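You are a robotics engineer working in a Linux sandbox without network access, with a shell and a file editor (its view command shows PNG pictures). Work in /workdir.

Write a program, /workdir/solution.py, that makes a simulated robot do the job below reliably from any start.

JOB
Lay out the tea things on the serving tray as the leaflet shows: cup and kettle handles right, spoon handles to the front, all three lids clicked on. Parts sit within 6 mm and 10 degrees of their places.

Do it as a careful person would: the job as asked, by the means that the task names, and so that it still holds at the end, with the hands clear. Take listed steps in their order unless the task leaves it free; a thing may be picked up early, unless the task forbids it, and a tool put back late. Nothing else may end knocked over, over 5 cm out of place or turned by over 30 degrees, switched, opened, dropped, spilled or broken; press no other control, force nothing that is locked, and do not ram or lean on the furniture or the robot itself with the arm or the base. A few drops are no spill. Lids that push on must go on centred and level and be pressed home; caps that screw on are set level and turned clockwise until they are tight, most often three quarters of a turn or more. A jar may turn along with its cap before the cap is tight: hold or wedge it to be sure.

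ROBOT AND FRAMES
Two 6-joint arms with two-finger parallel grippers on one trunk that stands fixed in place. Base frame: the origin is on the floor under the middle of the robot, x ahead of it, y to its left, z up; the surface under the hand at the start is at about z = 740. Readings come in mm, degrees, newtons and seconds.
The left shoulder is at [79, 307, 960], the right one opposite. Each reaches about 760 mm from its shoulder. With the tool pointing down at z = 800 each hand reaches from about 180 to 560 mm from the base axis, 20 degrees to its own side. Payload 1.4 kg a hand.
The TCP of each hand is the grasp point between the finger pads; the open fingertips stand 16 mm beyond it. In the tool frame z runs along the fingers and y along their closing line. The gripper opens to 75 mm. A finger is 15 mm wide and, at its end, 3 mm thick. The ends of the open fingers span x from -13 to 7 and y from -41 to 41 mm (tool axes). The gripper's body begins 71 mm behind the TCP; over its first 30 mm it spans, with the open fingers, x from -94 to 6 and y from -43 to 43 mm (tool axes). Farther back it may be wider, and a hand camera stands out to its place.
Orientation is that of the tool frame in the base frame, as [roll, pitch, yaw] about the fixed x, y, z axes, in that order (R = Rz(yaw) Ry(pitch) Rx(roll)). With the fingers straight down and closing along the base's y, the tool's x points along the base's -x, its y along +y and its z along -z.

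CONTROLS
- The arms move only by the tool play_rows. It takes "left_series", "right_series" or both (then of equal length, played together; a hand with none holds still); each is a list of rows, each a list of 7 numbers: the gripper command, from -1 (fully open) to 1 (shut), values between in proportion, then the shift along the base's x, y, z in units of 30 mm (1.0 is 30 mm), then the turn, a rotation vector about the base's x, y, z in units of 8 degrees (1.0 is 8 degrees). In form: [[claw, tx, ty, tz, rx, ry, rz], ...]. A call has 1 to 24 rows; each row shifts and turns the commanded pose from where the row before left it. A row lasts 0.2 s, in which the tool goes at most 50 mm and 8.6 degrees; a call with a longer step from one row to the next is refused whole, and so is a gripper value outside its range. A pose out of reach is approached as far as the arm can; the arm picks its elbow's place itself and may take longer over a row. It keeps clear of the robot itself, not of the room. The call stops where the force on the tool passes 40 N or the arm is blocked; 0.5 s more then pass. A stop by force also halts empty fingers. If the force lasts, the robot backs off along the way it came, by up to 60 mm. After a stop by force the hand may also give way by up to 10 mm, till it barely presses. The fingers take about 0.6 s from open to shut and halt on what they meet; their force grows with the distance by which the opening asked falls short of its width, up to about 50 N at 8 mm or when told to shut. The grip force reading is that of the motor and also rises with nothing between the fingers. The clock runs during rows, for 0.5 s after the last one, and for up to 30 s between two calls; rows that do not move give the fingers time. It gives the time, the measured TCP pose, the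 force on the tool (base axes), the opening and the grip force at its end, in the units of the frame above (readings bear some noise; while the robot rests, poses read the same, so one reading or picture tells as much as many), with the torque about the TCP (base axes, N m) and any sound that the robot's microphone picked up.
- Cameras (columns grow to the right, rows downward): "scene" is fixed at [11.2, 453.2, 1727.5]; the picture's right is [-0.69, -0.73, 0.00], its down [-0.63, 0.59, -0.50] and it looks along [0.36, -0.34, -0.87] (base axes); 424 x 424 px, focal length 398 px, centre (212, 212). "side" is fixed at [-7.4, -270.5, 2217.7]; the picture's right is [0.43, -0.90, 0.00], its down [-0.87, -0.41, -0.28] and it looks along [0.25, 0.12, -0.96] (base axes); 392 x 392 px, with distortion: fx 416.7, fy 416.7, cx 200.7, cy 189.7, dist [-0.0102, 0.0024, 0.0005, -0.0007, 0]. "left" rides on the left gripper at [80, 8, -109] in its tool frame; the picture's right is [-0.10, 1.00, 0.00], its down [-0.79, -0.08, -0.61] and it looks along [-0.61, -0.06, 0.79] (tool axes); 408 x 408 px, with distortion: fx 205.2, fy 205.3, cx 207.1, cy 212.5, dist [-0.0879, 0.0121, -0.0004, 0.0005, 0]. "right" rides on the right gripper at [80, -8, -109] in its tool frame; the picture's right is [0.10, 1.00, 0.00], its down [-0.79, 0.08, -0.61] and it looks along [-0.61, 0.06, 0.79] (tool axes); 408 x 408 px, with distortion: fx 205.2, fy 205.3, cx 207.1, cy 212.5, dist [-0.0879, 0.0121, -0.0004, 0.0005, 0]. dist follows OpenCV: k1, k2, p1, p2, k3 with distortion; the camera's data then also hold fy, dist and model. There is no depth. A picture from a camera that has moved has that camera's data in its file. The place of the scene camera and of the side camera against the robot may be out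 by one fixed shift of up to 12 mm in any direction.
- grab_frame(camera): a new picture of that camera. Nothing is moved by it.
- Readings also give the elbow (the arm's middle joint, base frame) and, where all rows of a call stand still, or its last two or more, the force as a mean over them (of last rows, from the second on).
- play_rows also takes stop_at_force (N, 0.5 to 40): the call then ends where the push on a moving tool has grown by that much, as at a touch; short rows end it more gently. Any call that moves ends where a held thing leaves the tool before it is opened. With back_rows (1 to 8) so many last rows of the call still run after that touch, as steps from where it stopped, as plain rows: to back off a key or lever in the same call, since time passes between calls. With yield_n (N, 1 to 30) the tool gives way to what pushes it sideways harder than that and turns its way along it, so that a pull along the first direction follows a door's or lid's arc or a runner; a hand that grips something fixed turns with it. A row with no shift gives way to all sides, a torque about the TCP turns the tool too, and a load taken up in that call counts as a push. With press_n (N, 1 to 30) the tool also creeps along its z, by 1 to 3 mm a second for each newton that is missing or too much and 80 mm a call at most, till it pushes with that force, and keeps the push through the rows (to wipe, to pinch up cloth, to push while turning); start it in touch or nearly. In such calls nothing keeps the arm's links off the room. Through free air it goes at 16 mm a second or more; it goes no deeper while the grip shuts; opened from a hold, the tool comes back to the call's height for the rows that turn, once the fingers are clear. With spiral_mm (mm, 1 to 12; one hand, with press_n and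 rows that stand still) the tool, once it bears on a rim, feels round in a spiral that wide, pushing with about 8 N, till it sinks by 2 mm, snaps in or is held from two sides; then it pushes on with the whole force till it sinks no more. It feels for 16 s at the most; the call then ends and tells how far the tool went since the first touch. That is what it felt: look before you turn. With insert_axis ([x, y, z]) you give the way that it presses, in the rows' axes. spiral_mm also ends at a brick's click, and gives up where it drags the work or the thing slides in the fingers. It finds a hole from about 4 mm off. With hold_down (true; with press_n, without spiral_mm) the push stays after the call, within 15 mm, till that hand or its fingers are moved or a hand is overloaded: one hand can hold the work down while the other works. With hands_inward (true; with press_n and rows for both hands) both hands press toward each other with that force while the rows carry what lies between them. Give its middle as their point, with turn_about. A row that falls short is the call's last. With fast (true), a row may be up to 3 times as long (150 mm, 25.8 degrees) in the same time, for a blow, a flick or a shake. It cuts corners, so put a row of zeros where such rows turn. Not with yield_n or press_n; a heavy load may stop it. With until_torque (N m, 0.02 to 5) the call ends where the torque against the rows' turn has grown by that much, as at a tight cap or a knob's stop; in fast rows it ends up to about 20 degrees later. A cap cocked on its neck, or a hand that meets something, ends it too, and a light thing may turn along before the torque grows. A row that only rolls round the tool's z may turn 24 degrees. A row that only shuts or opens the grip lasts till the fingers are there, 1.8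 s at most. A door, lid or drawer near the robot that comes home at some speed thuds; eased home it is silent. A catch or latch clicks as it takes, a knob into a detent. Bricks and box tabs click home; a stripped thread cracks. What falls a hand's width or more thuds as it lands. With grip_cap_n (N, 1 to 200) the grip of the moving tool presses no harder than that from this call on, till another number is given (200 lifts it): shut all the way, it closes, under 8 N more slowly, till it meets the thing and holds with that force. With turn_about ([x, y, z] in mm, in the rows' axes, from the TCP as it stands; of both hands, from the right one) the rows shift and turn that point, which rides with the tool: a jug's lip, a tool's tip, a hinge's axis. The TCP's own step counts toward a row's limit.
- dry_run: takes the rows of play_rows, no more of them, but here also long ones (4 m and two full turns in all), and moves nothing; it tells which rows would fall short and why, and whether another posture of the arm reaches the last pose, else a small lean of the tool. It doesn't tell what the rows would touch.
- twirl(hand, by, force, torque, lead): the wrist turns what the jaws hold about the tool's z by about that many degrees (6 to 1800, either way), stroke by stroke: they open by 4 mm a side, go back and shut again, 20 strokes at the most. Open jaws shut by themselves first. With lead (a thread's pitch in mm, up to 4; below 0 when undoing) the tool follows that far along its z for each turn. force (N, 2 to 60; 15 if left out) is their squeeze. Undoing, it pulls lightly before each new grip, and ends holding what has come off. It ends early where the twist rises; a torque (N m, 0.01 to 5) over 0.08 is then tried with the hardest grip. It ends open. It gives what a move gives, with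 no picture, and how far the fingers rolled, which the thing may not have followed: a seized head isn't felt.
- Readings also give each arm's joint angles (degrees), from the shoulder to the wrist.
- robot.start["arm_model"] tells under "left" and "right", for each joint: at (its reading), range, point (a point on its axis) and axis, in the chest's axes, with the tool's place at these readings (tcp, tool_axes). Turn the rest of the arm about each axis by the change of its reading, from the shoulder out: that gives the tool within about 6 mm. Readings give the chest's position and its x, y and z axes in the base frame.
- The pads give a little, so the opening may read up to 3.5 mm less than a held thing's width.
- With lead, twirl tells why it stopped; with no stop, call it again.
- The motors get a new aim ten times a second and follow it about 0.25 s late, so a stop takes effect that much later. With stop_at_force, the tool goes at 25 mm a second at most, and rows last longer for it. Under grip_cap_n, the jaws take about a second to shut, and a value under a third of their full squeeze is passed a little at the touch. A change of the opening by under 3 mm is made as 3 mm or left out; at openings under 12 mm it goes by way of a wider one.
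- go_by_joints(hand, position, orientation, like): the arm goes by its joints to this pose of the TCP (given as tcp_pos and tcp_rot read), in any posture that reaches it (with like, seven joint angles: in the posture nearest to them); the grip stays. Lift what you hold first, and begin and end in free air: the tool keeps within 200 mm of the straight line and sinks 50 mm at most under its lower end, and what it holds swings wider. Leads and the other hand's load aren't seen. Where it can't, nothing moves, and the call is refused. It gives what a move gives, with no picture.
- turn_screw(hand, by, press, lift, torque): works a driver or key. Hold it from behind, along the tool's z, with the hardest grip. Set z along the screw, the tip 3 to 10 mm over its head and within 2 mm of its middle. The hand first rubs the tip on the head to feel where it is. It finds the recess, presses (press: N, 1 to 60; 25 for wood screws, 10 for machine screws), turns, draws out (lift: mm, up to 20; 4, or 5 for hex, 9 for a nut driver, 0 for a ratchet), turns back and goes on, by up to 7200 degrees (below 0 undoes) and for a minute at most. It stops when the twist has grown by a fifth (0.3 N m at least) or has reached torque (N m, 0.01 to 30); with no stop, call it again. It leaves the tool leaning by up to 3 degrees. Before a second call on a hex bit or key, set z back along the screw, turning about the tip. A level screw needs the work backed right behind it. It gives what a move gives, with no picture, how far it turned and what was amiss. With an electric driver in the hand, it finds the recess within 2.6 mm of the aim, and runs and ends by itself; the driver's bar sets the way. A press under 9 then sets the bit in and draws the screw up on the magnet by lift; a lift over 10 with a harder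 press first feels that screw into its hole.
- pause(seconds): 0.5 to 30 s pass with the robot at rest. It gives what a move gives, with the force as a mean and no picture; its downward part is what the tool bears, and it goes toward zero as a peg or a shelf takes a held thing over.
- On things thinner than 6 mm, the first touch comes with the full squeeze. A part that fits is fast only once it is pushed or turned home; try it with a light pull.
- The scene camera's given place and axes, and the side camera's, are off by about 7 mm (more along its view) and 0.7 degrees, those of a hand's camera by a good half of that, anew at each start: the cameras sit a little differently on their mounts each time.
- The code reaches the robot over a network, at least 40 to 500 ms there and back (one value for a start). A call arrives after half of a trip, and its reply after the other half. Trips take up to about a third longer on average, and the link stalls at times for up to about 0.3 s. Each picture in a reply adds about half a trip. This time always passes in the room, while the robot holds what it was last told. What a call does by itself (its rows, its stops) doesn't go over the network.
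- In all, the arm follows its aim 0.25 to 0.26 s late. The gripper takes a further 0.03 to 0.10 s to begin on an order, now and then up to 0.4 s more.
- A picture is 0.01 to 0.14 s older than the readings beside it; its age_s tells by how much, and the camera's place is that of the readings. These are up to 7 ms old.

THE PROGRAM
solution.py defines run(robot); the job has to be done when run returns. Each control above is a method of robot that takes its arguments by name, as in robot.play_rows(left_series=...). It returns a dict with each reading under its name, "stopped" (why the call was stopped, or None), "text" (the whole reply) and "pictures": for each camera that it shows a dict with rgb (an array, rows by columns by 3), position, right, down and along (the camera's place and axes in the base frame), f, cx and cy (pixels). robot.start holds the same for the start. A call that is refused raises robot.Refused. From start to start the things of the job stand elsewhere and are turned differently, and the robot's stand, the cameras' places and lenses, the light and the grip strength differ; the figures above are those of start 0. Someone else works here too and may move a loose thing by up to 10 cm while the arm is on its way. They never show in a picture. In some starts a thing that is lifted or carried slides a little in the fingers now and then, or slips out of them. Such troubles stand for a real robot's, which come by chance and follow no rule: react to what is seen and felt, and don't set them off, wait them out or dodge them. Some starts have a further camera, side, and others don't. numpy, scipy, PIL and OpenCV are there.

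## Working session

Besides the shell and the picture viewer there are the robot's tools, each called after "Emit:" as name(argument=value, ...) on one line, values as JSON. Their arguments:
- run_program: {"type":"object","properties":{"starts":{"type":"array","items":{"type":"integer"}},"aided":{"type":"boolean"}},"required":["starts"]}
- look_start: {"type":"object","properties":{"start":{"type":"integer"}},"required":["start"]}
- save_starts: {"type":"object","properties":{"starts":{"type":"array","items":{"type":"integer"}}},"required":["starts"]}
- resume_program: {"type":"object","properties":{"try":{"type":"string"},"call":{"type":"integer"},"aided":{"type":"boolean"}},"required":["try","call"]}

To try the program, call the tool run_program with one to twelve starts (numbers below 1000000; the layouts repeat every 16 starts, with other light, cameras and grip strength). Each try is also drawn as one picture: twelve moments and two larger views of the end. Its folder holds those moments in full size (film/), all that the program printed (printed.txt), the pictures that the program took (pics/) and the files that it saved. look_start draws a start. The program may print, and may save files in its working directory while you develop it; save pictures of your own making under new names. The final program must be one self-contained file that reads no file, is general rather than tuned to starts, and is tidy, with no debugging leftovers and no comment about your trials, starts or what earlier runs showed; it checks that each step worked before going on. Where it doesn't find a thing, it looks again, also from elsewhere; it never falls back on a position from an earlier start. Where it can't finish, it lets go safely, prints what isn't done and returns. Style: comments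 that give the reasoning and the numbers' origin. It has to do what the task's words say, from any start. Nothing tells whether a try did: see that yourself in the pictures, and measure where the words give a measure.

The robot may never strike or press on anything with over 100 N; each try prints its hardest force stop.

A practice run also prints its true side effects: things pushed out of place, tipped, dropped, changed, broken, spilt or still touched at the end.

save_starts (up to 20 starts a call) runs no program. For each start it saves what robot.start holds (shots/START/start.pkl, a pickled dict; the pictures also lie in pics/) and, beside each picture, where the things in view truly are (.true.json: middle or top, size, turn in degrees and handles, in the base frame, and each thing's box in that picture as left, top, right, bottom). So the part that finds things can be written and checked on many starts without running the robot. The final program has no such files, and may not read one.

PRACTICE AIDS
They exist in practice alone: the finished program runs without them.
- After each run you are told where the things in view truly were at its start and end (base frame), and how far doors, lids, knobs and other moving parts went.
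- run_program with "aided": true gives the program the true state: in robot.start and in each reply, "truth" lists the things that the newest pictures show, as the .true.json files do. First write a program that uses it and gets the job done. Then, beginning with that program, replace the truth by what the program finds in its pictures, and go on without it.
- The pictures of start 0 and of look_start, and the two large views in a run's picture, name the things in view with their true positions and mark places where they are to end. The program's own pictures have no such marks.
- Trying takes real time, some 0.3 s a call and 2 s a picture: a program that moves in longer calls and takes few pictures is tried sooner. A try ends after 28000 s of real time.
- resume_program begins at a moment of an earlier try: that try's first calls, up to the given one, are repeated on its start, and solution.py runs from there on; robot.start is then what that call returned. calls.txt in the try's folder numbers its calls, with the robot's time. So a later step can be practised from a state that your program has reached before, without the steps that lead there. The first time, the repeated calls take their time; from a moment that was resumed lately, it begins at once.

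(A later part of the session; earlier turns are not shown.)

```bash
cd /workdir && cat src/p3_tray.py src/p4_mesh.py src/p5_parts.py
```

```text
# ----------------------------------------------------------------------------------------------
# The tray. Its frame has x to the right and y to the back, as in the leaflet's plan, and z = 0 on
# the table. The raised gold outlines, measured in close-ups, serve as a calibration target.
# ----------------------------------------------------------------------------------------------

TABLE = 740.0
TRAY_FLOOR, RIB_MIDDLE, RIB_TOP = 6.0, 10.8, 11.5
RINGS = {"stand": (-158.3, 86.2, 46.4), "kettle": (130.9, 71.2, 64.8),
         "left saucer": (-147.5, -77.0, 37.5), "right saucer": (18.4, -77.0, 37.5),
         "coaster": (162.0, -98.7, 38.3)}                                 # x, y, radius
FRAMES = {"tea": (-64.8, 86.3, 30.2, 44.3), "sugar": (13.2, 86.3, 30.2, 44.3),
          "left spoon": (-64.8, -77.4, 15.7, 64.3), "right spoon": (100.4, -77.4, 15.7, 64.3),
          "sweet": (162.2, -26.5, 25.4, 13.3)}                            # x, y, half sizes


def rib_distance(xy):
    """Signed distance to the nearest outline's middle line, positive outside."""
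    rings, frames = np.array(list(RINGS.values())), np.array(list(FRAMES.values()))
    xy = xy[..., None, :2]
    d = np.concatenate([norm(xy - rings[:, :2]) - rings[:, 2],
                        (abs(xy - frames[:, :2]) - frames[:, 2:]).max(-1)], -1)
    return np.take_along_axis(d, abs(d).argmin(-1)[..., None], -1)[..., 0]


def grid(half_x, half_y, step, z=0.0):
    x, y = np.meshgrid(np.arange(-half_x, half_x + 1e-6, step),
                       np.arange(-half_y, half_y + 1e-6, step))
    return np.stack([x, y, np.full_like(x, z)], -1)


def gold_points(view, tray, margin):
    """Points on thin gold lines, as they would lie in the plane of the outlines (tray frame)."""
    step = 1.25
    plane = grid(220 + margin, 155 + margin, step, RIB_MIDDLE)
    world = apply(tray, plane.reshape(-1, 3)).reshape(plane.shape)
    rgb = sample(cv2.GaussianBlur(view.rgb, (0, 0), 0.6), view.project(world), np.nan)
    seen = cv2.erode(np.isfinite(rgb[..., 0]).astype(np.uint8), np.ones((7, 7))) > 0
    seen &= unit(view.eye - world)[..., 2] > 0.4
    rgb = np.nan_to_num(rgb)
    light = cv2.GaussianBlur(np.log(rgb[..., 0] + rgb[..., 1] + 20), (0, 0), 0.8)
    thin = light - cv2.morphologyEx(light, cv2.MORPH_OPEN, np.ones((11, 11), np.uint8))
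    yellow = ((rgb[..., 0] + rgb[..., 1]) / 2 - rgb[..., 2]) / (rgb.mean(-1) + 10)
    gold = cv2.GaussianBlur(thin * np.clip(4 * cv2.blur(yellow, (3, 3)), 0, 1), (0, 0), 1.3)
    # A ridge's crest is where the slope across it vanishes.
    gy, gx = np.gradient(gold)
    (gxy, gxx), gyy = np.gradient(gx), np.gradient(gy, axis=0)
    bend = (gxx + gyy) / 2 - np.hypot((gxx - gyy) / 2, gxy)
    angle = np.arctan2(2 * gxy, gxx - gyy) / 2 + np.pi / 2
    across = np.stack([np.cos(angle), np.sin(angle)], -1)
    offset = across * (-(gx * across[..., 0] + gy * across[..., 1])
                       / np.minimum(bend, -1e-9))[..., None]
    crest = seen & (gold > 0.07) & (bend < -0.005) & (abs(offset).max(-1) < 0.55)
    points = plane[crest]
    points[:, :2] += step * offset[crest]
    return points[::2]


def match_outlines(points, reach, swing):
    """The shift and turn of the tray, out of a coarse search, that puts its outlines on points."""
    step, best = 4.0, (-1.0, None)
    pattern = np.exp(-(rib_distance(grid(220, 156, step)) / 6) ** 2).astype(np.float32)
    pattern -= pattern.mean()
    half = np.array([220, 156]) + step * round(reach / step)
    for yaw in np.arange(-swing, swing + 1, 3.0):
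        x, y = apply(turn(2, -yaw), points)[:, :2].T
        counts = np.histogram2d(y, x, [np.arange(-h - step / 2, h + step, step)
                                       for h in half[::-1]])[0]
        _, score, _, at = cv2.minMaxLoc(cv2.matchTemplate(
            np.minimum(counts, 2).astype(np.float32), pattern, cv2.TM_CCORR))
        if score > best[0]:
            best = score, turn(2, yaw) @ shift(*(step * np.array(at) - half + (220, 156)))
    return best[1]


def camera_from_tray(view, tray, reach=40, swing=6):
    """The camera's pose in the tray's frame as the outlines show it, with its covariance.

    None where too little of them is found."""
    points = gold_points(view, tray, reach)
    if len(points) < 100:
        return None
    found = tray @ match_outlines(points, reach, swing)
    camera = inv(found) @ view.pose
    rays = apply(inv(view.pose) @ tray, points) @ camera[:3, :3].T

    def misses(x):
        eye, ray = camera[:3, 3] + x[:3], rays @ nudge(x)[:3, :3].T
        hit = ray * ((RIB_MIDDLE - eye[2]) / ray[:, 2:])
        return rib_distance(eye + hit) * view.focal[0] / norm(hit)

    x = np.zeros(6)
    for scale in (5.0, 2.5, 1.2, 0.5):
        x, info = robust_fit(misses, x, scale, (15, 15, 15, 4, 4, 4), 5)
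    good = abs(misses(x)) < 1.0
    if good.sum() < 100 or good.mean() < 0.5:
        return None
    camera[:3, :3] = nudge(x)[:3, :3] @ camera[:3, :3]
    camera[:3, 3] += x[:3]
    # Neighbouring points share their errors, and the joints have some play of their own.
    return camera, 6 * np.linalg.inv(info) + np.diag(np.square([0.3, 0.3, 0.3, 0.05, 0.05, 0.05]))


def calibrate(sightings, tray):
    """Fit the arms' errors and the tray's pose to sightings: (arm, state, camera, covariance)."""
    arms = list(dict.fromkeys(s[0] for s in sightings))
    size = len(ERROR_SPREAD)
    batches = [[np.array(column) for column in zip(*(s[1] for s in sightings if s[0] is arm))]
               for arm in arms]
    ordered = [s for arm in arms for s in sightings if s[0] is arm]
    seen = np.array([s[2] for s in ordered])
    weights = np.array([np.linalg.cholesky(np.linalg.inv(s[3])).T for s in ordered])

    def misses(x):
        model = inv(tray @ stood(x[0], x[1], 0, x[2])) @ np.concatenate([
            arm.true_from(batch, e) @ arm.mount(e)
            for arm, batch, e in zip(arms, batches, x[3:].reshape(-1, size))])
        turns = Rotation.from_matrix(seen[:, :3, :3] @ model[:, :3, :3].transpose(0, 2, 1))
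        off = np.c_[seen[:, :3, 3] - model[:, :3, 3], turns.as_rotvec(degrees=True)]
        return np.einsum("nij,nj->ni", weights, off).ravel()

    x = np.concatenate([np.zeros(3)] + [arm.errors for arm in arms])
    spread = np.concatenate([(200, 200, 30)] + [ERROR_SPREAD] * len(arms))
    for scale in (30.0, 2.0):
        x, _ = robust_fit(lambda x: misses(x) * 2, x, scale, spread, 3)
    for arm, e in zip(arms, x[3:].reshape(-1, size)):
        arm.errors = e
    return tray @ stood(x[0], x[1], 0, x[2]), np.median(abs(misses(x)))


# ----------------------------------------------------------------------------------------------
# Shapes: coloured quads, lofted between rings of points
# ----------------------------------------------------------------------------------------------


def loft(rings, colours):
    """Quads between successive closed rings, their colours, and the edges with their two quads."""
    rings = np.asarray(rings, float)
    after = np.roll(rings, -1, 1)
    quads = np.stack([rings[:-1], after[:-1], after[1:], rings[1:]], 2)
    index = np.arange(quads[..., 0, 0].size).reshape(quads.shape[:2])
    ends = np.r_[np.stack([rings[1:-1], after[1:-1]], 2), np.stack([rings[:-1], rings[1:]], 2)]
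    sides = np.r_[np.stack([index[:-1], index[1:]], 2), np.stack([np.roll(index, 1, 1), index], 2)]
    colours = np.broadcast_to(np.asarray(colours, float), (len(index), 3))
    return (quads.reshape(-1, 4, 3), np.repeat(colours, index.shape[1], 0), ends.reshape(-1, 2, 3),
            sides.reshape(-1, 2))


def profiled(ring, profile, place):
    """Loft ring(size) along a profile of (size, z) corners, from the foot out, up and in.

    A colour in the profile holds from there on."""
    corners, colours = [], []
    for item in profile:
        if len(item) == 3:
            colour = item
        else:
            corners.append(np.c_[ring(item[0]), np.full(len(ring(0)), item[1])])
            colours.append(colour)
    caps = [np.broadcast_to(c.mean(0), c.shape) for c in (corners[0], corners[-1])]
    return loft(apply(place, [caps[0], *corners, caps[1]]), colours + [colour])


def circle(sides):
    """A polygon whose mean radius is one."""
    a = np.linspace(0, 2 * np.pi, sides, endpoint=False)
    return np.c_[np.cos(a), np.sin(a)] * (1 + (np.pi / sides) ** 2 / 3)


def lathe(*profile, place=np.eye(4), sides=28):
    return profiled(lambda r: r * circle(sides), profile, place)


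def slab(half_x, half_y, corner, *profile, place=np.eye(4)):
    """A rounded rectangle, lofted along a profile of (outset, z)."""
    arc = np.radians((0, 30, 60, 90) if corner else (45,))
    signs = np.repeat([(1, 1), (-1, 1), (-1, -1), (1, -1)], len(arc), 0)
    a = np.concatenate([arc + k * np.pi / 2 for k in range(4)])
    out = np.c_[np.cos(a), np.sin(a)] if corner else signs
    return profiled(lambda d: signs * (half_x - corner, half_y - corner) + out * (corner + d),
                    profile, place)


def box(colour, x, y, z):
    return slab((x[1] - x[0]) / 2, (y[1] - y[0]) / 2, 0, colour, (0, z[0]), (0, z[1]),
                place=shift(np.mean(x), np.mean(y)))


def tube(colour, radius, *path):
    """A round bar along (x, z) corners in the plane y = 0."""
    path = np.insert(np.asarray(path, float), 1, 0, 1)
    side = np.cross((0, 1, 0), unit(np.gradient(path, axis=0)))
    a = np.linspace(0, 2 * np.pi, 10, endpoint=False)[:, None]
    rings = path[:, None] + radius * (np.cos(a) * side[:, None] + np.sin(a) * (0, 1, 0))
    return loft([rings[0] * 0 + path[0], *rings, rings[0] * 0 + path[-1]], colour)


class Shape:
    def __init__(self, *pieces, step=3.5):
        quads, colours, ends, sides = zip(*pieces)
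        firsts = np.cumsum([0] + [len(q) for q in quads])
        sides = np.concatenate([s + first for s, first in zip(sides, firsts)])
        self.quads, ends = np.concatenate(quads), np.concatenate(ends)
        q = self.quads
        self.normals = unit(np.cross(q[:, 2] - q[:, 0], q[:, 3] - q[:, 1]))
        # The room is lit from above: in the pictures an upright face is about 0.7 times as bright.
        self.colours = np.concatenate(colours) * (0.7 + 0.3 * self.normals[:, 2:])
        self.low, self.high = q.min((0, 1)), q.max((0, 1))
        self.middle, self.radius = (self.low + self.high) / 2, norm(self.high - self.low) / 2
        # Points along the edges; those at a crease or a change of colour show from any side.
        along = np.r_[0, np.cumsum(norm(ends[:, 1] - ends[:, 0]))]
        at = np.interp(np.arange(step / 2, along[-1], step), along, np.arange(len(along)))
        self.edge, self.share = at.astype(int), at[:, None] % 1
        start, end = ends[self.edge, 0], ends[self.edge, 1]
        self.ends = ends
        self.points, self.tangents = start + self.share * (end - start), unit(end - start)
        self.sides = sides[self.edge]
        one, two = self.sides.T
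        plain = np.concatenate(colours)
        self.marked = ((self.normals[one] * self.normals[two]).sum(1) < 0.6) | (
            norm(plain[one] - plain[two]) > 10)

    def surface(self, step):
        """Points all over the surface, about step apart."""
        points = []
        for a, b, c, d in self.quads:
            u = np.linspace(0, 1, int(max(norm(b - a), norm(c - d)) / step) + 2)[:, None, None]
            v = np.linspace(0, 1, int(max(norm(d - a), norm(c - b)) / step) + 2)[:, None]
            points.append(((a + u * (b - a)) * (1 - v) + (d + u * (c - d)) * v).reshape(-1, 3))
        points = np.concatenate(points)
        return points[np.unique(np.round(points / step), axis=0, return_index=True)[1]]


def cast(eye, rays, bodies):
    """Distance to, and colour of, what the unit rays from eye meet first among (shape, pose)s."""
    depth, colour = np.full(len(rays), np.inf), np.zeros((len(rays), 3))
    for shape, pose in bodies:
        back = inv(pose)
        local, at = rays @ back[:3, :3].T, apply(back, eye)
        middle = shape.middle - at
        near = np.flatnonzero(middle @ middle - np.maximum(local @ middle, 0) ** 2
                              < shape.radius ** 2)
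        if not len(near):
            continue
        height = ((shape.quads[:, 0] - at) * shape.normals).sum(1)
        front = np.flatnonzero(height < 0)
        if not len(front):
            continue
        corners, local = shape.quads[front] - at, local[near].astype(np.float32)
        walls = np.cross(np.roll(corners, -1, 1), corners).astype(np.float32)
        inside = local @ walls[:, 0].T >= -1e-3
        for k in (1, 2, 3):
            inside &= local @ walls[:, k].T >= -1e-3
        ray, quad = np.nonzero(inside)
        quad = front[quad]
        far = height[quad] / np.minimum((local[ray] * shape.normals[quad]).sum(1), -1e-6)
        order = np.argsort(-far)
        order = order[far[order] < depth[near[ray[order]]]]
        depth[near[ray[order]]], colour[near[ray[order]]] = far[order], shape.colours[quad[order]]
    return depth, colour


# ----------------------------------------------------------------------------------------------
# The things. Sizes and colours were measured in close-ups. Each frame has its origin under the
# thing's middle (under the axis of a cup or kettle), with x toward a handle.
# ----------------------------------------------------------------------------------------------

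WHITE, GLAZE, GREY, STEEL, BLACK = (200,) * 3, (230,) * 3, (120,) * 3, (140,) * 3, (45,) * 3
PINK, GREEN, YELLOW = (205, 150, 170), (55, 120, 70), (195, 180, 45)
BLUE, PURPLE, CORK = (70, 100, 170), (160, 110, 200), (175, 130, 80)
BROWN, GOLD = (105, 68, 60), (165, 135, 75)


def rib(ring):
    return loft([np.c_[ring(d), np.full(len(ring(d)), z)] for d, z in
                 ((2.4, 5), (2.4, 7), (1.4, RIB_TOP), (-1.4, RIB_TOP), (-2.4, 7), (-2.4, 5))], GOLD)


def tray_shape():
    corners = np.array([(1, 1), (-1, 1), (-1, -1), (1, -1)])
    return Shape(slab(220, 154, 19, BROWN, (-4, 0), (0, 16), (-1, 18), (-4, 18), (-10, TRAY_FLOOR)),
                 *[rib(lambda d: circle(28) * (r + d) + (x, y)) for x, y, r in RINGS.values()],
                 *[rib(lambda d: corners * (a + d, b + d) + (x, y)) for x, y, a, b in FRAMES.values()],
                 step=7)


def leaflet_shape():
    """An A3 sheet that leans back by 30 degrees, with its eight pictures of the tray."""
    sheet, print_ = turn(0, 60), np.array([(44, 17), (-38, 28), (-48, -17), (34, -29)])
    middles = [(x, 191) for x in (-147, -47, 53, 153)] + [(-147, 61), (-47, 61), (53, 76)]
    return Shape(slab(210, 148.5, 0, GLAZE, (0, -2), (0, 0), place=sheet @ shift(0, 148.5)),
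                 *[profiled(lambda d: print_ + m, ((140, 115, 105), (0, 0), (0, 0.3)), sheet)
                   for m in middles],
                 slab(43.5, 30.5, 0, BROWN, (0, 0), (0, 0.3), place=sheet @ shift(148.5, 71.5)),
                 box(WHITE, (-210, 210), (150, 300), (0, 250)), step=9)


def tub_shape(label):
    return Shape(slab(25.8, 40, 8, PINK, (-0.8, 0), (0, 40), (-2.8, 40), (170, 115, 135), (-3.4, 2.5)),
                 *[box(label, (x - 0.3, x + 0.3), (-24.6, 24.6), (12.3, 25.8)) for x in (-25.5, 25.5)],
                 *[box(label, (-14.8, 14.8), (y - 0.3, y + 0.3), (12.3, 25.8)) for y in (-39.7, 39.7)])


def pack_shape(colour):
    return Shape(box(colour, (-19.7, 19.7), (-32, 32), (0, 33)),
                 box(GLAZE, (-7.1, 7.1), (-32.3, 32.3), (0, 33.3)))


def lid_shape(label):
    return Shape(box(PINK, (-29.5, 29.5), (-43.2, 43.2), (0, 11)),
                 box(label, (-14.7, 14.7), (-25.5, 25.5), (10.8, 11.2)))


def stand_shape():
    oval = shift(z=26) @ turn(0, 90) @ np.diag([36, 30, 1, 1])
    return Shape(lathe(BLACK, (42, 0), (42, 6.6)),
                 *[lathe(BLACK, (1, y - 1), (1, y + 1), place=oval, sides=20) for y in (-15, 15)])


def kettle_shape():
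    return Shape(lathe(BLACK, (58, 0), (59, 7), STEEL, (60, 12), (58, 36), (40.8, 122), BLACK,
                       (40.8, 132), WHITE, (37.2, 132), (35, 35, 35), (54, 36), (54, 8)),
                 tube(BLACK, 8.8, (45, 117), (74, 119), (97, 101), (102, 76), (97, 49), (78, 35), (64, 35)),
                 loft([[(-40, 0, 115)] * 3, [(-40, 12, 122), (-40, -12, 122), (-46, 0, 98)],
                       [(-66, 0, 124)] * 3], STEEL), step=4.5)


def cup_shape():
    return Shape(lathe(GLAZE, (24.5, 0), (27.5, 3), (29.8, 51), BLUE, (29.9, 55.6), GLAZE,
                       (30, 62.3), (27.6, 62.3), WHITE, (26, 10), (90, 90, 90)),
                 tube(GLAZE, 3.7, (28, 52), (40, 54), (47, 49), (51.5, 39), (46, 27), (38, 21), (26, 20)))


def glass_shape():
    """All that shows of the glass for sure is its dark rim."""
    return Shape(loft([np.c_[circle(28) * r, np.full(28, z)] for r, z in
                       ((27.4, 91), (30, 91), (30, 92), (27.4, 92), (27.4, 91), (30, 91))], BLACK))


def sweet_shape():
    corners = np.array([(0, 1, 1), (0, -1, 1), (0, -1, -1), (0, 1, -1)])
    wing = [corners * (0, y, z) + (x, 0, 7) for x, y, z in
            ((10, 0, 0), (10, 4, 2), (20.3, 8.5, 1), (20.3, 0, 0))]
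    return Shape(slab(11.2, 8.1, 4, PURPLE, (-3, 0), (0, 3), (0, 11.5), (-3, 14.5)),
                 *[loft(apply(turn(2, a), wing), PURPLE) for a in (0, 180)], step=2.5)


def spoon_shape():
    return Shape(slab(6, 31.7, 0, BLACK, (-1, 0), (0, 2), (0, 9.3), (-1.5, 11), place=shift(0, -26.8)),
                 box(STEEL, (-2.5, 2.5), (5, 25), (4, 6)),
                 lathe(STEEL, (0.6, 0), (1, 5), (0.6, 7), sides=16,
                       place=shift(0, 41.7) @ np.diag([12, 17, 1, 1])))


# -- ways to take hold

TILTS = (-35, -20, 0, 15, 28, 38, 46, 52, 57)     # positive with the camera below


def pinches(width, spots, headings, tilts=TILTS, skews=(), spare=22):
    """Grasps with the fingers upright on two sides: (open pose, shut pose, width, opening, cost).

    A spot is (x, y, height of the fingertips, cost). A skew grasp comes down turned away from the
    thing's sides, and turns the thing into line as it shuts."""
    grasps = []
    for (x, y, low, cost), heading, tilt in itertools.product(spots, headings, tilts):
        T = tool(heading, tilt)
        pad, tips = apply(T, (-3, 0, 8)), apply(T, [(7, 0, 16), (-13, 0, 16)])
        T[:3, 3] = x - pad[0], y - pad[1], low - tips[:, 2].min()
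        cost += (tilt / (38 if tilt > 0 else 25)) ** 2
        grasps.append((T, T, width, min(width + spare, OPEN), cost))
        for skew in skews if tilt > 25 else ():
            for sign in (-1, 1):
                grasps.append((stood(x, y, 0, sign * skew) @ shift(-x, -y) @ T, T, width,
                               min(width + spare + skew, OPEN), cost + 2 + skew / 8))
    return grasps


def rim_pinches():
    """The saucer is wider than the jaws: one finger slides under its rim, the other lies on it."""
    grasps = []
    for tilt, roll in itertools.product((62, 56, 50), (90, -90)):
        T = tool(0, tilt, roll)
        up = T[:3, 1] * np.sign(T[2, 1])
        T[:3, 3] = (-45.5, 0, 1.2) + up * (3 + 18 / 2) - 16 * T[:3, 2] + 3 * T[:3, 0]
        grasps.append((T, T, 3.5, 18, (62 - tilt) / 5))
    return grasps


class Kind:
    """period: the turn after which it is the same again (0 if round); level: the height of its
    clearest outline; foot: the radius that it stands within; weight and squeeze in N."""

    def __init__(self, name, shape, period, level, foot=0, weight=0, squeeze=0, grasps=(), count=1):
        self.name, self.shape, self.period, self.level = name, shape, period, level
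        self.foot, self.weight, self.squeeze, self.count = foot, weight, squeeze, count
        self.turns = turn(2, np.arange(0, 360, period or 15))
        self.skin = shape.surface(1.8).astype(np.float32)
        self.twin = None
        self.entry = 22.0 if name == "saucer" else 0.0      # how far the fingers slide in sideways
        if grasps:
            opens, shuts, self.widths, self.openings, self.costs = map(np.array, zip(*grasps))
            self.opens, self.shuts = self.turns @ opens[:, None], self.turns @ shuts[:, None]
            self.skew = abs(opens - shuts).max((1, 2)) > 0
            self.bulk = shape.surface(9)
            self.bulk = np.r_[self.bulk, self.bulk[::2] * (1, 1, 0)]


def make_kinds():
    kinds = [
        Kind("tray", tray_shape(), 360, 18),
        Kind("leaflet", leaflet_shape(), 360, 0),
        Kind("basket", Shape(slab(156.5, 116.5, 26, GREY, (-10, 0), (0, 62.5), STEEL, (-3, 62.5), GREY,
                                  (-13, 4)), step=7), 180, 62),
        Kind("stand", stand_shape(), 180, 6, 42, 1.0, 25, pinches(
            32, [(0, 0, 26, 0), (-14, 0, 30, 1.5), (-24, 0, 26, 3)], (0,), skews=(20, 35))),
        Kind("kettle", kettle_shape(), 360, 132, 60, 3.0, 50, [
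            grasp for a in (-120, -90, -60, 60, 90, 120) for grasp in pinches(
                6, [(*(37 * circle(12)[a // 30]), 118, 0)], (a - 90, a + 90), (0, 15, 28, 38), spare=30)]),
        Kind("napkin pack", Shape(box(WHITE, (-50, 50), (-10.5, 10.5), (0, 66)),
                                  box(BLUE, (-12.8, 12.8), (-10.8, 10.8), (0, 66.3))),
             180, 66, 51, 0.3, 15, pinches(21, [(0, 0, 52, 0)], (0,), TILTS[:6])),
        Kind("kettle lid", Shape(lathe(BLACK, (36, 0), (39, 4), (39, 11), WHITE, (35.2, 12), BLACK,
                                       (8.5, 15), (12, 26), (11.5, 31))),
             0, 12, 37, 0.4, 40, pinches(23, [(0, 0, 16.5, 0)], (0,), spare=28)),
        Kind("coaster", Shape(lathe(CORK, (34, 0), (34, 13), (29.8, 13), (29.8, 3))),
             0, 13, 34, 0.2, 15, pinches(68, [(0, 0, 5, 0)], (0,))),
        Kind("sweet", sweet_shape(), 180, 9, 22, 0.1, 6,
             pinches(16, [(0, 0, 5, 0)], (0,), skews=(20, 35))),
        Kind("saucer", Shape(lathe(GLAZE, (33, 0), (34, 4), (58, 14), (58, 16.5), (52.8, 16.5), BLUE,
                                   (50, 15.4), GLAZE, (27.6, 7.5), (26, 5), sides=36)),
             0, 16, 34, 1.2, 45, rim_pinches(), count=2),
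        Kind("spoon", spoon_shape(), 360, 9, 60, 0.2, 25, pinches(
            12, [(0, -12, 2.5, 0), (0, -30, 2.5, 1), (0, -48, 2.5, 2.5)], (-90, 90), skews=(20, 35),
            spare=18), count=2),
        Kind("glass", glass_shape(), 0, 92, 26, 1.2, 20, pinches(60, [(0, 0, 70, 0)], (0,))),
        Kind("cup", cup_shape(), 360, 62, 26, 1.2, 25, pinches(
            60, [(0, 0, 40, 0)], (0, 20, 40, -20, -40, 180, 160, 140, 200, 220)), count=2)]
    for name, colour in (("tea", GREEN), ("sugar", YELLOW)):
        kinds += [
            Kind(name + " tub", tub_shape(colour), 180, 40, 45, 0.4, 20, pinches(
                52, [(0, 0, 21, 0), (0, -16, 24, 1.5), (0, -27, 26, 3)], (90,), skews=(12, 20))),
            Kind(name + " pack", pack_shape(colour), 180, 33, 38, 0.3, 15, pinches(
                39.5, [(0, 0, 23, 0), (0, -14, 23, 1.5), (0, -24, 23, 3)], (90,), skews=(20, 35))
                + pinches(64, [(0, 0, 23, 1), (-11, 0, 23, 3)], (0,))),
            Kind(name + " lid", lid_shape(colour), 180, 11, 52, 0.2, 40, pinches(
                59, [(0, 0, 2, 0), (0, -25, 2, 4)], (90,), skews=(12,)))]
    for tea, sugar in zip(kinds[-6:-3], kinds[-3:]):
        tea.twin, sugar.twin = sugar, tea
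    return {kind.name: kind for kind in kinds}


class Thing:
    def __init__(self, kind, pose):
        self.kind, self.pose = kind, pose
        self.place = None        # the place of the leaflet's plan that it has been laid in

    @property
    def body(self):
        return self.kind.shape, self.pose

    @property
    def middle(self):
        return apply(self.pose, self.kind.shape.middle)

    def covers(self, points):
        """Which of the points lie over or under the thing."""
        local, shape = apply(inv(self.pose), points)[..., :2], self.kind.shape
        if self.kind.period in (0, 360) and abs(shape.low[0] - shape.low[1]) < 9:
            return norm(local) < -shape.low[1]
        return ((local > shape.low[:2]) & (local < shape.high[:2])).all(-1)
```

```bash
cd /workdir && cat src/p6_see.py src/p7_plan.py
```

```text
# ----------------------------------------------------------------------------------------------
# Seeing: a shape's pose is fitted so that its edges fall on like steps of colour in the pictures
# ----------------------------------------------------------------------------------------------


def twists(frame, points):
    """How the points move for 1 mm along, and one degree about, each of the frame's axes."""
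    axes = frame[:3, :3].T[:, None]
    return np.r_[np.broadcast_to(axes, (3, len(points), 3)),
                 np.radians(np.cross(axes, points - frame[:3, 3]))]


def outline(shape, pose, view, others):
    """The shape's edge points that the view shows: their indices, their places, the edges' normals
    in the picture and the step of colour to expect there."""
    facing = ((apply(inv(pose), view.eye) - shape.quads[:, 0]) * shape.normals).sum(1) > 0
    one, two = facing[shape.sides].T
    index = np.flatnonzero((one != two) | (one & shape.marked))
    points, tangents = apply(pose, shape.points[index]), shape.tangents[index] @ pose[:3, :3].T
    uv, rays, far = view.project(points), unit(points - view.eye), norm(points - view.eye)
    across = np.cross(rays, tangents)
    keep = (view.free(uv) > 4) & (norm(across) > 0.3)
    keep[keep] = cast(view.eye, rays[keep], [(shape, pose)])[0] > far[keep] - 1
    index, points, tangents, uv, rays, far, across = (
        a[keep] for a in (index, points, tangents, uv, rays, far, across))
    across = unit(across) / view.focal[0]
    rays = unit(np.r_[rays - across, rays + across])
    own, colour = cast(view.eye, rays, [(shape, pose)])
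    depth, behind = cast(view.eye, rays, others)
    behind[np.isinf(depth)] = WHITE
    # What the shape rests on may seem to cut into it by a few millimetres.
    colour = np.where((own < depth + 3)[:, None], colour, behind).reshape(2, -1, 3) @ OPPONENT
    keep = (depth.reshape(2, -1).min(0) > far - 4) & np.isfinite(own.reshape(2, -1)).any(0)
    normals = unit(view.project(points + tangents) - uv)[:, ::-1] * (1, -1)
    normals *= np.sign(((view.project(points + 200 * across) - uv) * normals).sum(1))[:, None]
    steps = (colour[1] - colour[0]) / (colour[..., :1].mean(0) + 30)
    return index[keep], points[keep], normals[keep], steps[keep]


class Evidence:
    """What lies across each expected edge of some bodies, in half pixels up to reach either way."""

    def __init__(self, bodies, views, others, frame, reach):
        self.offsets = np.arange(-2 * reach, 2 * reach + 1) / 2
        wide = np.arange(-2 * reach - 2, 2 * reach + 3) / 2
        rates, lines, steps, trust = [], [], [], []
        for view, (k, (shape, pose)) in itertools.product(views, enumerate(bodies)):
            index, points, normals, step = outline(shape, pose, view, bodies[:k] + bodies[k + 1:] + others)
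            uv = view.project(points)
            rates.append(((view.project(points + 0.1 * twists(frame, points)) - uv)
                          * normals).sum(-1).T / 0.1)
            places = uv[:, None] + wide[:, None] * normals[:, None]
            along = normals[:, None, ::-1] * (0.9, -0.9)
            lines.append((sample(view.lab, places + along, np.nan)
                          + sample(view.lab, places - along, np.nan)) / 2)
            steps.append(step)
            # Edges at the foot, where a shadow lies, count less; so do those far from the frame.
            trust.append(np.where(shape.points[index, 2] < 2.5, 0.3, 1)
                         / (1 + (norm(points - frame[:3, 3]) / 150) ** 2))
        self.rates, lines, steps, trust = map(np.concatenate, (rates, lines, steps, trust))
        size = norm(steps)[:, None]
        change = np.nan_to_num(lines[:, 4:] - lines[:, :-4])
        level = np.nan_to_num((lines[:, 4:, 0] + lines[:, :-4, 0]) / 2) + 30
        # Where both sides are expected alike, shading decides which is the brighter.
        self.rise = np.where(size > 0.2, np.einsum("nsc,nc->ns", change, unit(steps)),
                             abs(change[..., 0]))
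        alike = np.clip(self.rise / (norm(change) + 1e-6), 0, 1) ** 3
        strength = (self.rise / level / (0.03 + 0.17 * size)) ** 2
        self.quality = alike * strength / (1 + strength)
        self.weight = np.clip(size[:, 0] / 0.35, 0.4, 1) * trust
        self.peaks = np.zeros_like(self.rise, bool)
        self.peaks[:, 1:-1] = (self.rise[:, 1:-1] > self.rise[:, :-2]) & (
            self.rise[:, 1:-1] >= self.rise[:, 2:])

    def search(self, twists, blur):
        """The support that the edges give to each of the twists."""
        support = cv2.GaussianBlur((self.quality * self.peaks).astype(np.float32), (0, 0),
                                   2 * blur, sigmaY=0.01) * 5 * blur
        support = np.minimum(support, 1) * self.weight[:, None].astype(np.float32)
        support[:, [0, -1]] = 0
        slots = np.clip(2 * (twists @ self.rates.T - self.offsets[0]) + 0.5, 0, len(self.offsets) - 1)
        return support.ravel()[slots.astype(int) + np.arange(len(support)) * len(self.offsets)].sum(1)

    def nearest(self, expected, scale):
        """The best edge near each expected offset: its offset and its quality."""
        liking = self.quality * self.peaks * np.exp(-((self.offsets - expected[:, None]) / scale) ** 2 / 2)
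        rows, slot = np.arange(len(liking)), np.clip(liking.argmax(1), 1, len(self.offsets) - 2)
        before, top, after = (self.rise[rows, slot + k] for k in (-1, 0, 1))
        fine = np.clip((after - before) / np.maximum(4 * top - 2 * (before + after), 1e-6), -0.5, 0.5)
        return self.offsets[slot] + fine / 2, (self.quality * self.peaks)[rows, slot]


def fit(bodies, views, others, spread, frame=None, window=None):
    """Fit (shape, pose)s as one to the views, from a guess that may be off by spread along and about
    the axes of frame (the first's own, if none). A window of twists is searched first.

    Gives the first's pose, the share of the edges that are found, and how many are in sight."""
    frame = bodies[0][1] if frame is None else frame
    held, total = [inv(frame) @ pose for _, pose in bodies], np.zeros(6)
    stages = [(5, 2.0), (3, 1.0)] if window is None else [(0, 0), (4, 1.5), (3, 1.0)]
    for reach, scale in stages:
        if not reach:
            pixel = min(norm(view.eye - frame[:3, 3]) / view.focal[0] for view in views)
            span = norm(window[:, :3]).max() + np.radians(norm(window[:, 3:]).max()) * bodies[0][0].radius
        seen = Evidence([(shape, frame @ T) for (shape, _), T in zip(bodies, held)], views, others, frame,
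                        reach or int(min(span / pixel, 30)) + 3)
        if len(seen.weight) < 12:
            return frame @ held[0], 0.0, 0
        x = np.zeros(6)
        if not reach:
            x = window[(seen.search(window, 1.2) * (1 - 0.01 * norm(window / spread) ** 2)).argmax()]
        for _ in range(3 if reach else 0):
            offsets, quality = seen.nearest(seen.rates @ x, scale)
            # Errors run alike along an edge, so a point counts as if it were 1.5 pixels off.
            w = seen.weight * quality / (1 + ((offsets - seen.rates @ x) / scale * 1.5) ** 2) / 1.5 ** 2
            prior = 1 / np.square(spread)
            x = np.linalg.solve((seen.rates.T * w) @ seen.rates + np.diag(prior),
                                (seen.rates.T * w) @ offsets - prior * total)
        frame, total = frame @ nudge(x), total + x
    found = quality * np.exp(-(offsets - seen.rates @ x) ** 2 / 2 / 1.2 ** 2)
    return frame @ held[0], found @ seen.weight / seen.weight.sum(), seen.weight.sum()


def window(*axes):
    """All twists made of the given (limit, step) or None along and about x, y and z."""
    ranges = [np.arange(-(a[0] // a[1]), a[0] // a[1] + 1) * a[1] if a else [0.0] for a in axes]
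    return np.stack(np.meshgrid(*ranges), -1).reshape(-1, 6)


# -- finding things without a guess

CELL = 2.5


def plan_edges(kind):
    """The kind's level outline from above: points, normals and steps of colour.

    Short sides count as much as long ones, lest any long line pass for a slim thing."""
    view = View(dict(rgb=np.zeros((8, 8, 3)), f=500, cx=200, cy=200), shift(z=900) @ turn(0, 180))
    view.room = np.full((400, 400), 9, np.float32)
    ground = Shape(box((160, 160, 160), (-400, 400), (-400, 400), (-2, -1)), step=900)
    _, points, normals, steps = outline(kind.shape, np.eye(4), view, [(ground, np.eye(4))])
    keep = (abs(points[:, 2] - kind.level) < 5) & (norm(steps) > 0.1)
    points, normals, steps = points[keep, :2], normals[keep] * (1, -1), steps[keep]
    weight = np.minimum(norm(steps), 0.5)
    weight = weight / (np.square(normals @ normals.T) @ weight)
    return points, normals, unit(steps) * (weight / weight.sum())[:, None]


def plan_gradients(views, plane):
    """The pictures' steps of colour, laid onto a level grid and averaged: an outline at just that
    height falls on the same cells in all of them."""
    total, count = np.zeros((2, *plane.shape), np.float32), np.zeros(plane.shape[:2], np.float32)
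    for view in views:
        coarse = view.project(plane[::4, ::4]).astype(np.float32)
        uv = sample(coarse, np.stack(np.indices(plane.shape[:2])[::-1], -1) / 4, -99)
        lab = cv2.GaussianBlur(sample(view.lab, uv), (0, 0), 0.7)
        steps = np.array(np.gradient(lab, axis=(1, 0))) / (lab[..., :1] + 30)
        rays = view.eye - plane
        weight = (view.free(uv) > 4) * (rays[..., 2] / norm(rays) ** 2 * 300).clip(0) ** 3
        total += steps * (weight / np.sqrt(np.square(steps).sum((0, 3)) + 0.03 ** 2))[..., None]
        count += weight
    return (total / (count + 0.02)[..., None]).transpose(0, 3, 1, 2)


def guesses(kind, views, middle, half, ground, yaws, most, taken):
    """The likeliest upright poses of a kind within a rectangle of the table, off the taken things."""
    margin = kind.shape.radius
    plane = grid(half[0] + margin, half[1] + margin, CELL, ground + kind.level) + (*middle, 0)
    size = [fft.next_fast_len(n, True) for n in plane.shape[:2]]
    spectrum = fft.rfft2(plan_gradients(views, plane), size)
    points, normals, steps = plan_edges(kind)
    scores = []
    for yaw in yaws:
        R = turn(2, yaw)[:2, :2]
        column, row = np.round(-points @ R.T / CELL).astype(int).T
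        pattern = np.zeros((*size, 2, 3), np.float32)
        np.add.at(pattern, (row, column), (normals @ R.T)[:, :, None] * steps[:, None])
        scores.append(fft.irfft2((spectrum * fft.rfft2(pattern.transpose(2, 3, 0, 1))).sum((0, 1)), size))
    scores = np.array(scores)[:, :plane.shape[0], :plane.shape[1]]
    best, found = scores.max(0) * (abs(plane[..., :2] - middle) < half).all(-1), []
    for thing in taken:
        best[thing.covers(plane)] = 0
    while len(found) < most and best.max() > 0.1:
        at = np.unravel_index(best.argmax(), best.shape)
        found.append((best[at], stood(*plane[at][:2], ground, yaws[scores[:, at[0], at[1]].argmax()])))
        best[norm(plane - plane[at]) < 0.45 * margin] = 0
    return found


def best_views(views, point, count=3):
    """The views that show the point nearest, and clear of the fingers."""
    def merit(view):
        far = norm(point - view.eye)
        return min(view.free(view.project(point)) * far / view.focal[0], 45) / far ** 1.5
    return [view for view in sorted(views, key=merit, reverse=True)[:count] if merit(view) > 0]


def likeness(shape, pose, views, others):
    """How well the colours on and around the shape go with those that it would show there."""
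    seen, expected = [], []
    for view in views:
        middle = apply(pose, shape.middle)
        along = unit(middle - view.eye)
        right = unit(np.cross(view.pose[:3, 1], along))
        points = middle + (shape.radius + 8) * grid(1, 1, 0.05)[..., :2] @ [right, np.cross(along, right)]
        rays = unit(points - view.eye).reshape(-1, 3)
        own, colour = cast(view.eye, rays, [(shape, pose)])
        depth, behind = cast(view.eye, rays, others)
        behind[np.isinf(depth)] = WHITE
        shown = np.isfinite(own) & (own < depth + 3)
        uv = view.project(points)
        keep = (cv2.dilate(shown.reshape(41, 41).astype(np.uint8), np.ones((7, 7))) > 0) & (view.free(uv) > 3)
        if keep.sum() > 20:
            for pile, rgb in ((seen, sample(view.rgb, uv)[keep]),
                              (expected, np.where(shown[:, None], colour, behind)[keep.ravel()])):
                tone = np.log(rgb + 25) @ OPPONENT
                pile.append(tone - tone.mean(0))
    return unit(np.concatenate(seen).ravel()) @ unit(np.concatenate(expected).ravel()) if seen else 0.0


# The upper side of a handle as (x, z), the width that it shows within, and whether it is brighter
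# (1) or darker (-1) than what lies behind it.
HANDLES = {"cup": ([(34, 55), (37, 56), (40, 56), (43, 55), (46, 52.5), (49, 49), (51, 44)], 7.5, 1),
           "kettle": ([(56, 120), (64, 120), (72, 120), (80, 116), (88, 110), (96, 102), (101, 85)], 14, -1)}


def handle_turns(kind, pose, views):
    """The turns of a round body at which the pictures show a ridge where its handle would be."""
    path, width, sign = HANDLES[kind.name]
    yaws = np.arange(0, 360, 1.5)
    lines = apply(pose @ turn(2, yaws), [(x, y, z) for y in (-width, 0, width) for x, z in path])
    left, crest, right = np.split(lines, 3, 1)
    total, count = 0, 3
    for view in views:
        uv, rays, far = view.project(lines), unit(crest - view.eye), norm(crest - view.eye)
        a, b, c = np.split(sign * np.log(sample(view.lab, uv)[..., 0] + 15), 3, 1)
        body = Shape(lathe(WHITE, (kind.foot, 0), (path[0][0] - 0.7 * width, kind.level)), step=99)
        clear = cast(view.eye, rays.reshape(-1, 3), [(body, pose)])[0].reshape(far.shape) > far - 3
        weight = (clear * (view.free(uv).reshape(len(yaws), 3, -1).min(1) > 2)
                  * np.square(norm(np.cross(rays, unit(right - left))) * 250 / far))
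        total += (np.tanh(np.minimum(b - a, b - c) / 0.15).clip(-0.3) * weight).sum(1)
        count += weight.sum(1)
    ridge, turns = sum(np.roll(total / count, k) * (3 - abs(k)) for k in range(-2, 3)), []
    while len(turns) < 4 and ridge.max() > (0.5 * turns[0][0] if turns else -9):
        turns.append((ridge.max(), yaws[ridge.argmax()]))
        ridge[abs(wrap(yaws - turns[-1][1])) < 20] = -9
    return [yaw for _, yaw in turns]


UPRIGHT = np.array([6, 6, 0.6, 0.2, 0.2, 8])      # how far a guess at a standing thing may be off


def around(kind, reach=4.5):
    """The window in which a standing thing is looked for near a guess."""
    return window((reach, 1.5), (reach, 1.5), None, None, None, (12, 3) if kind.period else None)


def find(kind, views, middle, half, ground, things, taken):
    """Things of a kind within a rectangle of the table: (score, thing), the likeliest first.

    ground tells the height that a thing stands at; the taken things leave no room for it."""
    round_body = kind.name in ("cup", "kettle", "stand") or not kind.period
    yaws = [0] if round_body else np.arange(0, kind.period, max(300 / kind.shape.radius, 4))
    bodies, found = [thing.body for thing in things], []
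    most = 10 if kind.name in ("spoon", "sweet") else 4
    for _, pose in guesses(kind, views, middle, half, ground(middle), yaws, most, taken):
        pose[2, 3] = ground(pose[:2, 3])
        near = best_views(views, apply(pose, kind.shape.middle))
        if not near:
            continue
        turns = range(0, 180, 20) if kind.name == "stand" else [0]
        if kind.name in HANDLES:
            pose = fit([(kind.shape, pose)], near, bodies, UPRIGHT, window=around(kind))[0]
            turns = handle_turns(kind, pose, near)
        for yaw in turns:
            T, score, _ = fit([(kind.shape, pose @ turn(2, yaw))], near, bodies, UPRIGHT,
                              window=around(kind))
            alike = likeness(kind.shape, T, near, bodies)
            # The two tubs, packs and lids differ in their colour alone.
            if not kind.twin or alike > likeness(kind.twin.shape, T, near, bodies):
                found.append((score * (1 + alike) / 2, Thing(kind, T)))
    best = []
    for score, thing in sorted(found, key=lambda entry: -entry[0]):
        points = apply(thing.pose, kind.skin[::40])
        if all(other.covers(points).mean() < 0.15 for _, other in best):
            best.append((score, thing))
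    return best


# ----------------------------------------------------------------------------------------------
# Room to move: everything stands on the table, so a map of heights tells what is in the way
# ----------------------------------------------------------------------------------------------

MAP_ORIGIN, MAP_CELL, MAP_SIZE = np.array([40.0, -800.0]), 2.0, (470, 820)
MARGINS = np.array([1, 3, 5, 8, 12, 17, 24], np.float32)


def hand_points():
    """Points on the shut gripper, the side that each opens to, and the clearance it needs."""
    points, sides = [], []
    for solid, side, step in zip(hand_solids(0), (1, -1, 0, 0, 0), (7, 7, 13, 15, 12)):
        rings = np.array([solid[solid[:, 2] == z][[0, 1, 3, 2]] for z in np.unique(solid[:, 2])])
        middles = np.broadcast_to(rings.mean(1, keepdims=True), rings.shape)
        points.append(Shape(loft([middles[0], *rings, middles[1]], BLACK)).surface(step))
        points.append(solid)
        sides += [side] * (len(points[-2]) + len(solid))
    points = np.concatenate(points).astype(np.float32)
    return points, np.array(sides, np.float32), np.minimum(0.4 + 0.07 * (16 - points[:, 2]), 7)


HAND_POINTS, HAND_SIDES, HAND_NEEDS = hand_points()


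class Terrain:
    def __init__(self, things, unknown=None):
        """unknown: a function that marks the cells where nothing has been looked at yet."""
        x, y = (MAP_ORIGIN + MAP_CELL * np.stack(np.indices(MAP_SIZE), -1)).transpose(2, 0, 1)
        height = np.full(MAP_SIZE, TABLE, np.float32)
        if unknown:
            # Nothing is taller than the kettle, but for the leaflet at the back.
            height[unknown(x, y)] = TABLE + 140
            height = np.maximum(height, np.minimum(TABLE + (x - 580) * 1.73, TABLE + 260)).astype(np.float32)
        for thing in things:
            points = apply(thing.pose, thing.kind.skin)
            np.maximum.at(height, self.cells(points), points[:, 2].astype(np.float32))
            if thing.kind.name == "basket":
                # The room's wall runs along the far side of the basket.
                height[y > thing.pose[1, 3] + 150] = 1400
        # The robot's own board and its shoulders, as dry runs toward them showed.
        height[(x < 158) & (abs(y) < 442)] = 872
        height[(x < 120) & (abs(y) < 365)] = 1060
        self.top = height
        # The highest thing within each of the margins.
        self.near = np.stack([cv2.dilate(height, cv2.getStructuringElement(
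            cv2.MORPH_ELLIPSE, (2 * int(r / MAP_CELL) + 1,) * 2)) for r in MARGINS], -1)

    @staticmethod
    def cells(points):
        return tuple(np.clip((points[..., k] - MAP_ORIGIN[k]) / MAP_CELL + 0.5, 0, MAP_SIZE[k] - 1)
                     .astype(np.int32) for k in (0, 1))

    def clearance(self, points):
        """About how far the points are from anything, up to the widest margin."""
        i, j = self.cells(points)
        out = np.full(i.shape, MARGINS[-1])
        close = points[..., 2] - self.near[i, j, -1] < MARGINS[-1]
        above = points[close][:, 2:] - self.near[i[close], j[close]]
        out[close] = np.maximum(above, np.r_[-99, MARGINS[:-1]]).min(1)
        return out

    def room(self, arm, q, gaps):
        """For each posture: the least clearance beyond what is needed, and the same without the
        fingertips, which have to go close."""
        F = links(arm.hand, q)
        T = arm.true(q).astype(np.float32)
        points = apply(T, HAND_POINTS) + HAND_SIDES[:, None] * (
            T[:, :3, 1] * np.reshape(gaps, (-1, 1)).astype(np.float32) / 2)[:, None]
        slack = self.clearance(points) - HAND_NEEDS
        # The forearm and wrist, as a chain of balls of 45 mm radius.
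        joints = np.stack([F[4], F[3], 0.7 * F[3] + 0.3 * F[2]], 1)[..., :3, 3]
        balls = joints[:, :, None] + [(0, 0, -45), (30, 0, -30), (-30, 0, -30), (0, 30, -30), (0, -30, -30)]
        forearm = np.where(balls[..., 0] > 200, self.clearance(balls), 99).min((1, 2)) - 7
        return (np.minimum(slack.min(1), forearm),
                np.minimum(slack[:, HAND_POINTS[:, 2] < -25].min(1), forearm))


def within_reach(q):
    """Clear of the joints' limits, with the elbow bent enough to go some millimetres farther."""
    return (leeway(q) > 4) & (np.nan_to_num(q[..., 2], nan=-99) > Q_MIN[2] + 15)


def rate(arm, terrain, poses, gaps, entry=0.0):
    """What speaks against each pose as one to take or leave a thing in; inf if it can't be done.

    The hand comes from above, and for the last entry mm along its fingers."""
    shape = poses.shape[:-2]
    poses, gaps = poses.reshape(-1, 4, 4), np.broadcast_to(gaps, shape).ravel()
    cost = np.full(len(poses), np.inf)
    can = np.flatnonzero(leeway(inverse(arm.hand, poses)) > 0)
    q, above = arm.solve(poses[can]), arm.solve(shift(z=45) @ poses[can] @ shift(z=-entry))
    keep = within_reach(q) & (leeway(above) > 2)
    can, q = can[keep], q[keep]
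    for first in range(0, len(can), 400):
        some, at = can[first:first + 400], q[first:first + 400]
        tight, wide = terrain.room(arm, at, gaps[some])
        if entry:
            tight = np.minimum(tight, terrain.room(
                arm, np.nan_to_num(arm.solve(poses[some] @ shift(z=-entry))), gaps[some])[0])
        cost[some] = np.where(tight > -0.2, 5 / (1.5 + wide.clip(0)) + 6 / leeway(at)
                              + (25 / (at[:, 2] - Q_MIN[2])) ** 2 + (at[:, 4] / 70) ** 2, np.inf)
    return cost.reshape(shape)


def line(arm, start, end, step=20.0):
    """Joint angles that lead the tool straight from one true pose to another."""
    off = between(start, end)
    count = int(max(norm(off[:3]), 4 * norm(off[3:])) / step) + 1
    poses = np.array([nudge(off * k / count) for k in range(1, count + 1)])
    poses[:, :3, :3], poses[:, :3, 3] = poses[:, :3, :3] @ start[:3, :3], poses[:, :3, 3] + start[:3, 3]
    return arm.solve(poses)


def route(arm, terrain, goal, gap, carried=None):
    """Legs of joint angles to the true pose goal: straight up, across, and straight down.

    carried: points of a held thing, in the tool's frame."""
    start, best = arm.pose, (-np.inf, None)
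    top = max(start[2, 3], goal[2, 3])
    for height, lean in sorted(itertools.product((0, 20, 45, 75, 110, 150, 200), (0, 7, 15, 26)),
                               key=lambda option: option[0] + 12 * option[1]):
        legs = []
        for end, q in ((start, arm.q), (goal, arm.solve(goal))):
            rise = line(arm, end, shift(z=top + height - end[2, 3]) @ end)
            # As far up as the joints allow.
            legs.append(np.vstack([q, rise[:np.argmin(np.r_[leeway(rise) > 1, False])]]))
        corners = [legs[0][-1], legs[1][-1]]
        if lean:
            corners[1:1] = [np.clip(q + lean * np.array([0, -1, 0.2, 0.8, 0, 0]), Q_MIN + 2, Q_MAX - 2)
                            for q in corners]
        across = np.vstack([np.linspace(a, b, int(abs(b - a).max() / 2.5) + 2)
                            for a, b in zip(corners, corners[1:])])
        room = terrain.room(arm, across, gap)[0]
        if carried is not None:
            room = np.minimum(room, terrain.clearance(apply(arm.true(across), carried)).min(1) - 4)
        # The arm cuts corners by up to 12 mm when it is well under way.
        places = forward(arm.hand, across)[:, :3, 3]
        under_way = np.minimum(*(norm(places - places[k]) + 3 * abs(across - across[k]).max(1)
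                                 for k in (0, -1)))
        slack = (room - np.minimum(0.3 * under_way, 12)).min()
        if slack > best[0]:
            best = slack, [legs[0], across, legs[1][::-1]]
        if slack >= 0:
            break
    if best[0] < -9:
        raise Blocked("no clear way")
    return best[1]


def viewpoints(arm, terrain, target, distances, gap=OPEN):
    """Reachable poses, with room around them, whose camera sees target above the fingertips."""
    heading, tilt, roll, far = np.array(list(itertools.product(
        range(-100, 101, 20), (0, 15, 30, 45), range(-90, 91, 30), distances))).T
    poses = tool(heading, tilt, roll)
    sight = poses[:, :3, :3] @ unit(np.array([-0.28, 0, 0.96]))
    poses[:, :3, 3] = target - sight * far[:, None] - poses[:, :3, :3] @ mount_of(arm.hand)[:3, 3]
    q = arm.solve(poses)
    keep = np.flatnonzero(within_reach(q) & (leeway(q) > 8) & (sight[:, 2] < -0.55))
    if len(keep):
        keep = keep[terrain.room(arm, q[keep], gap)[0] > 15]
    return poses[keep], q[keep], -sight[keep, 2]
```

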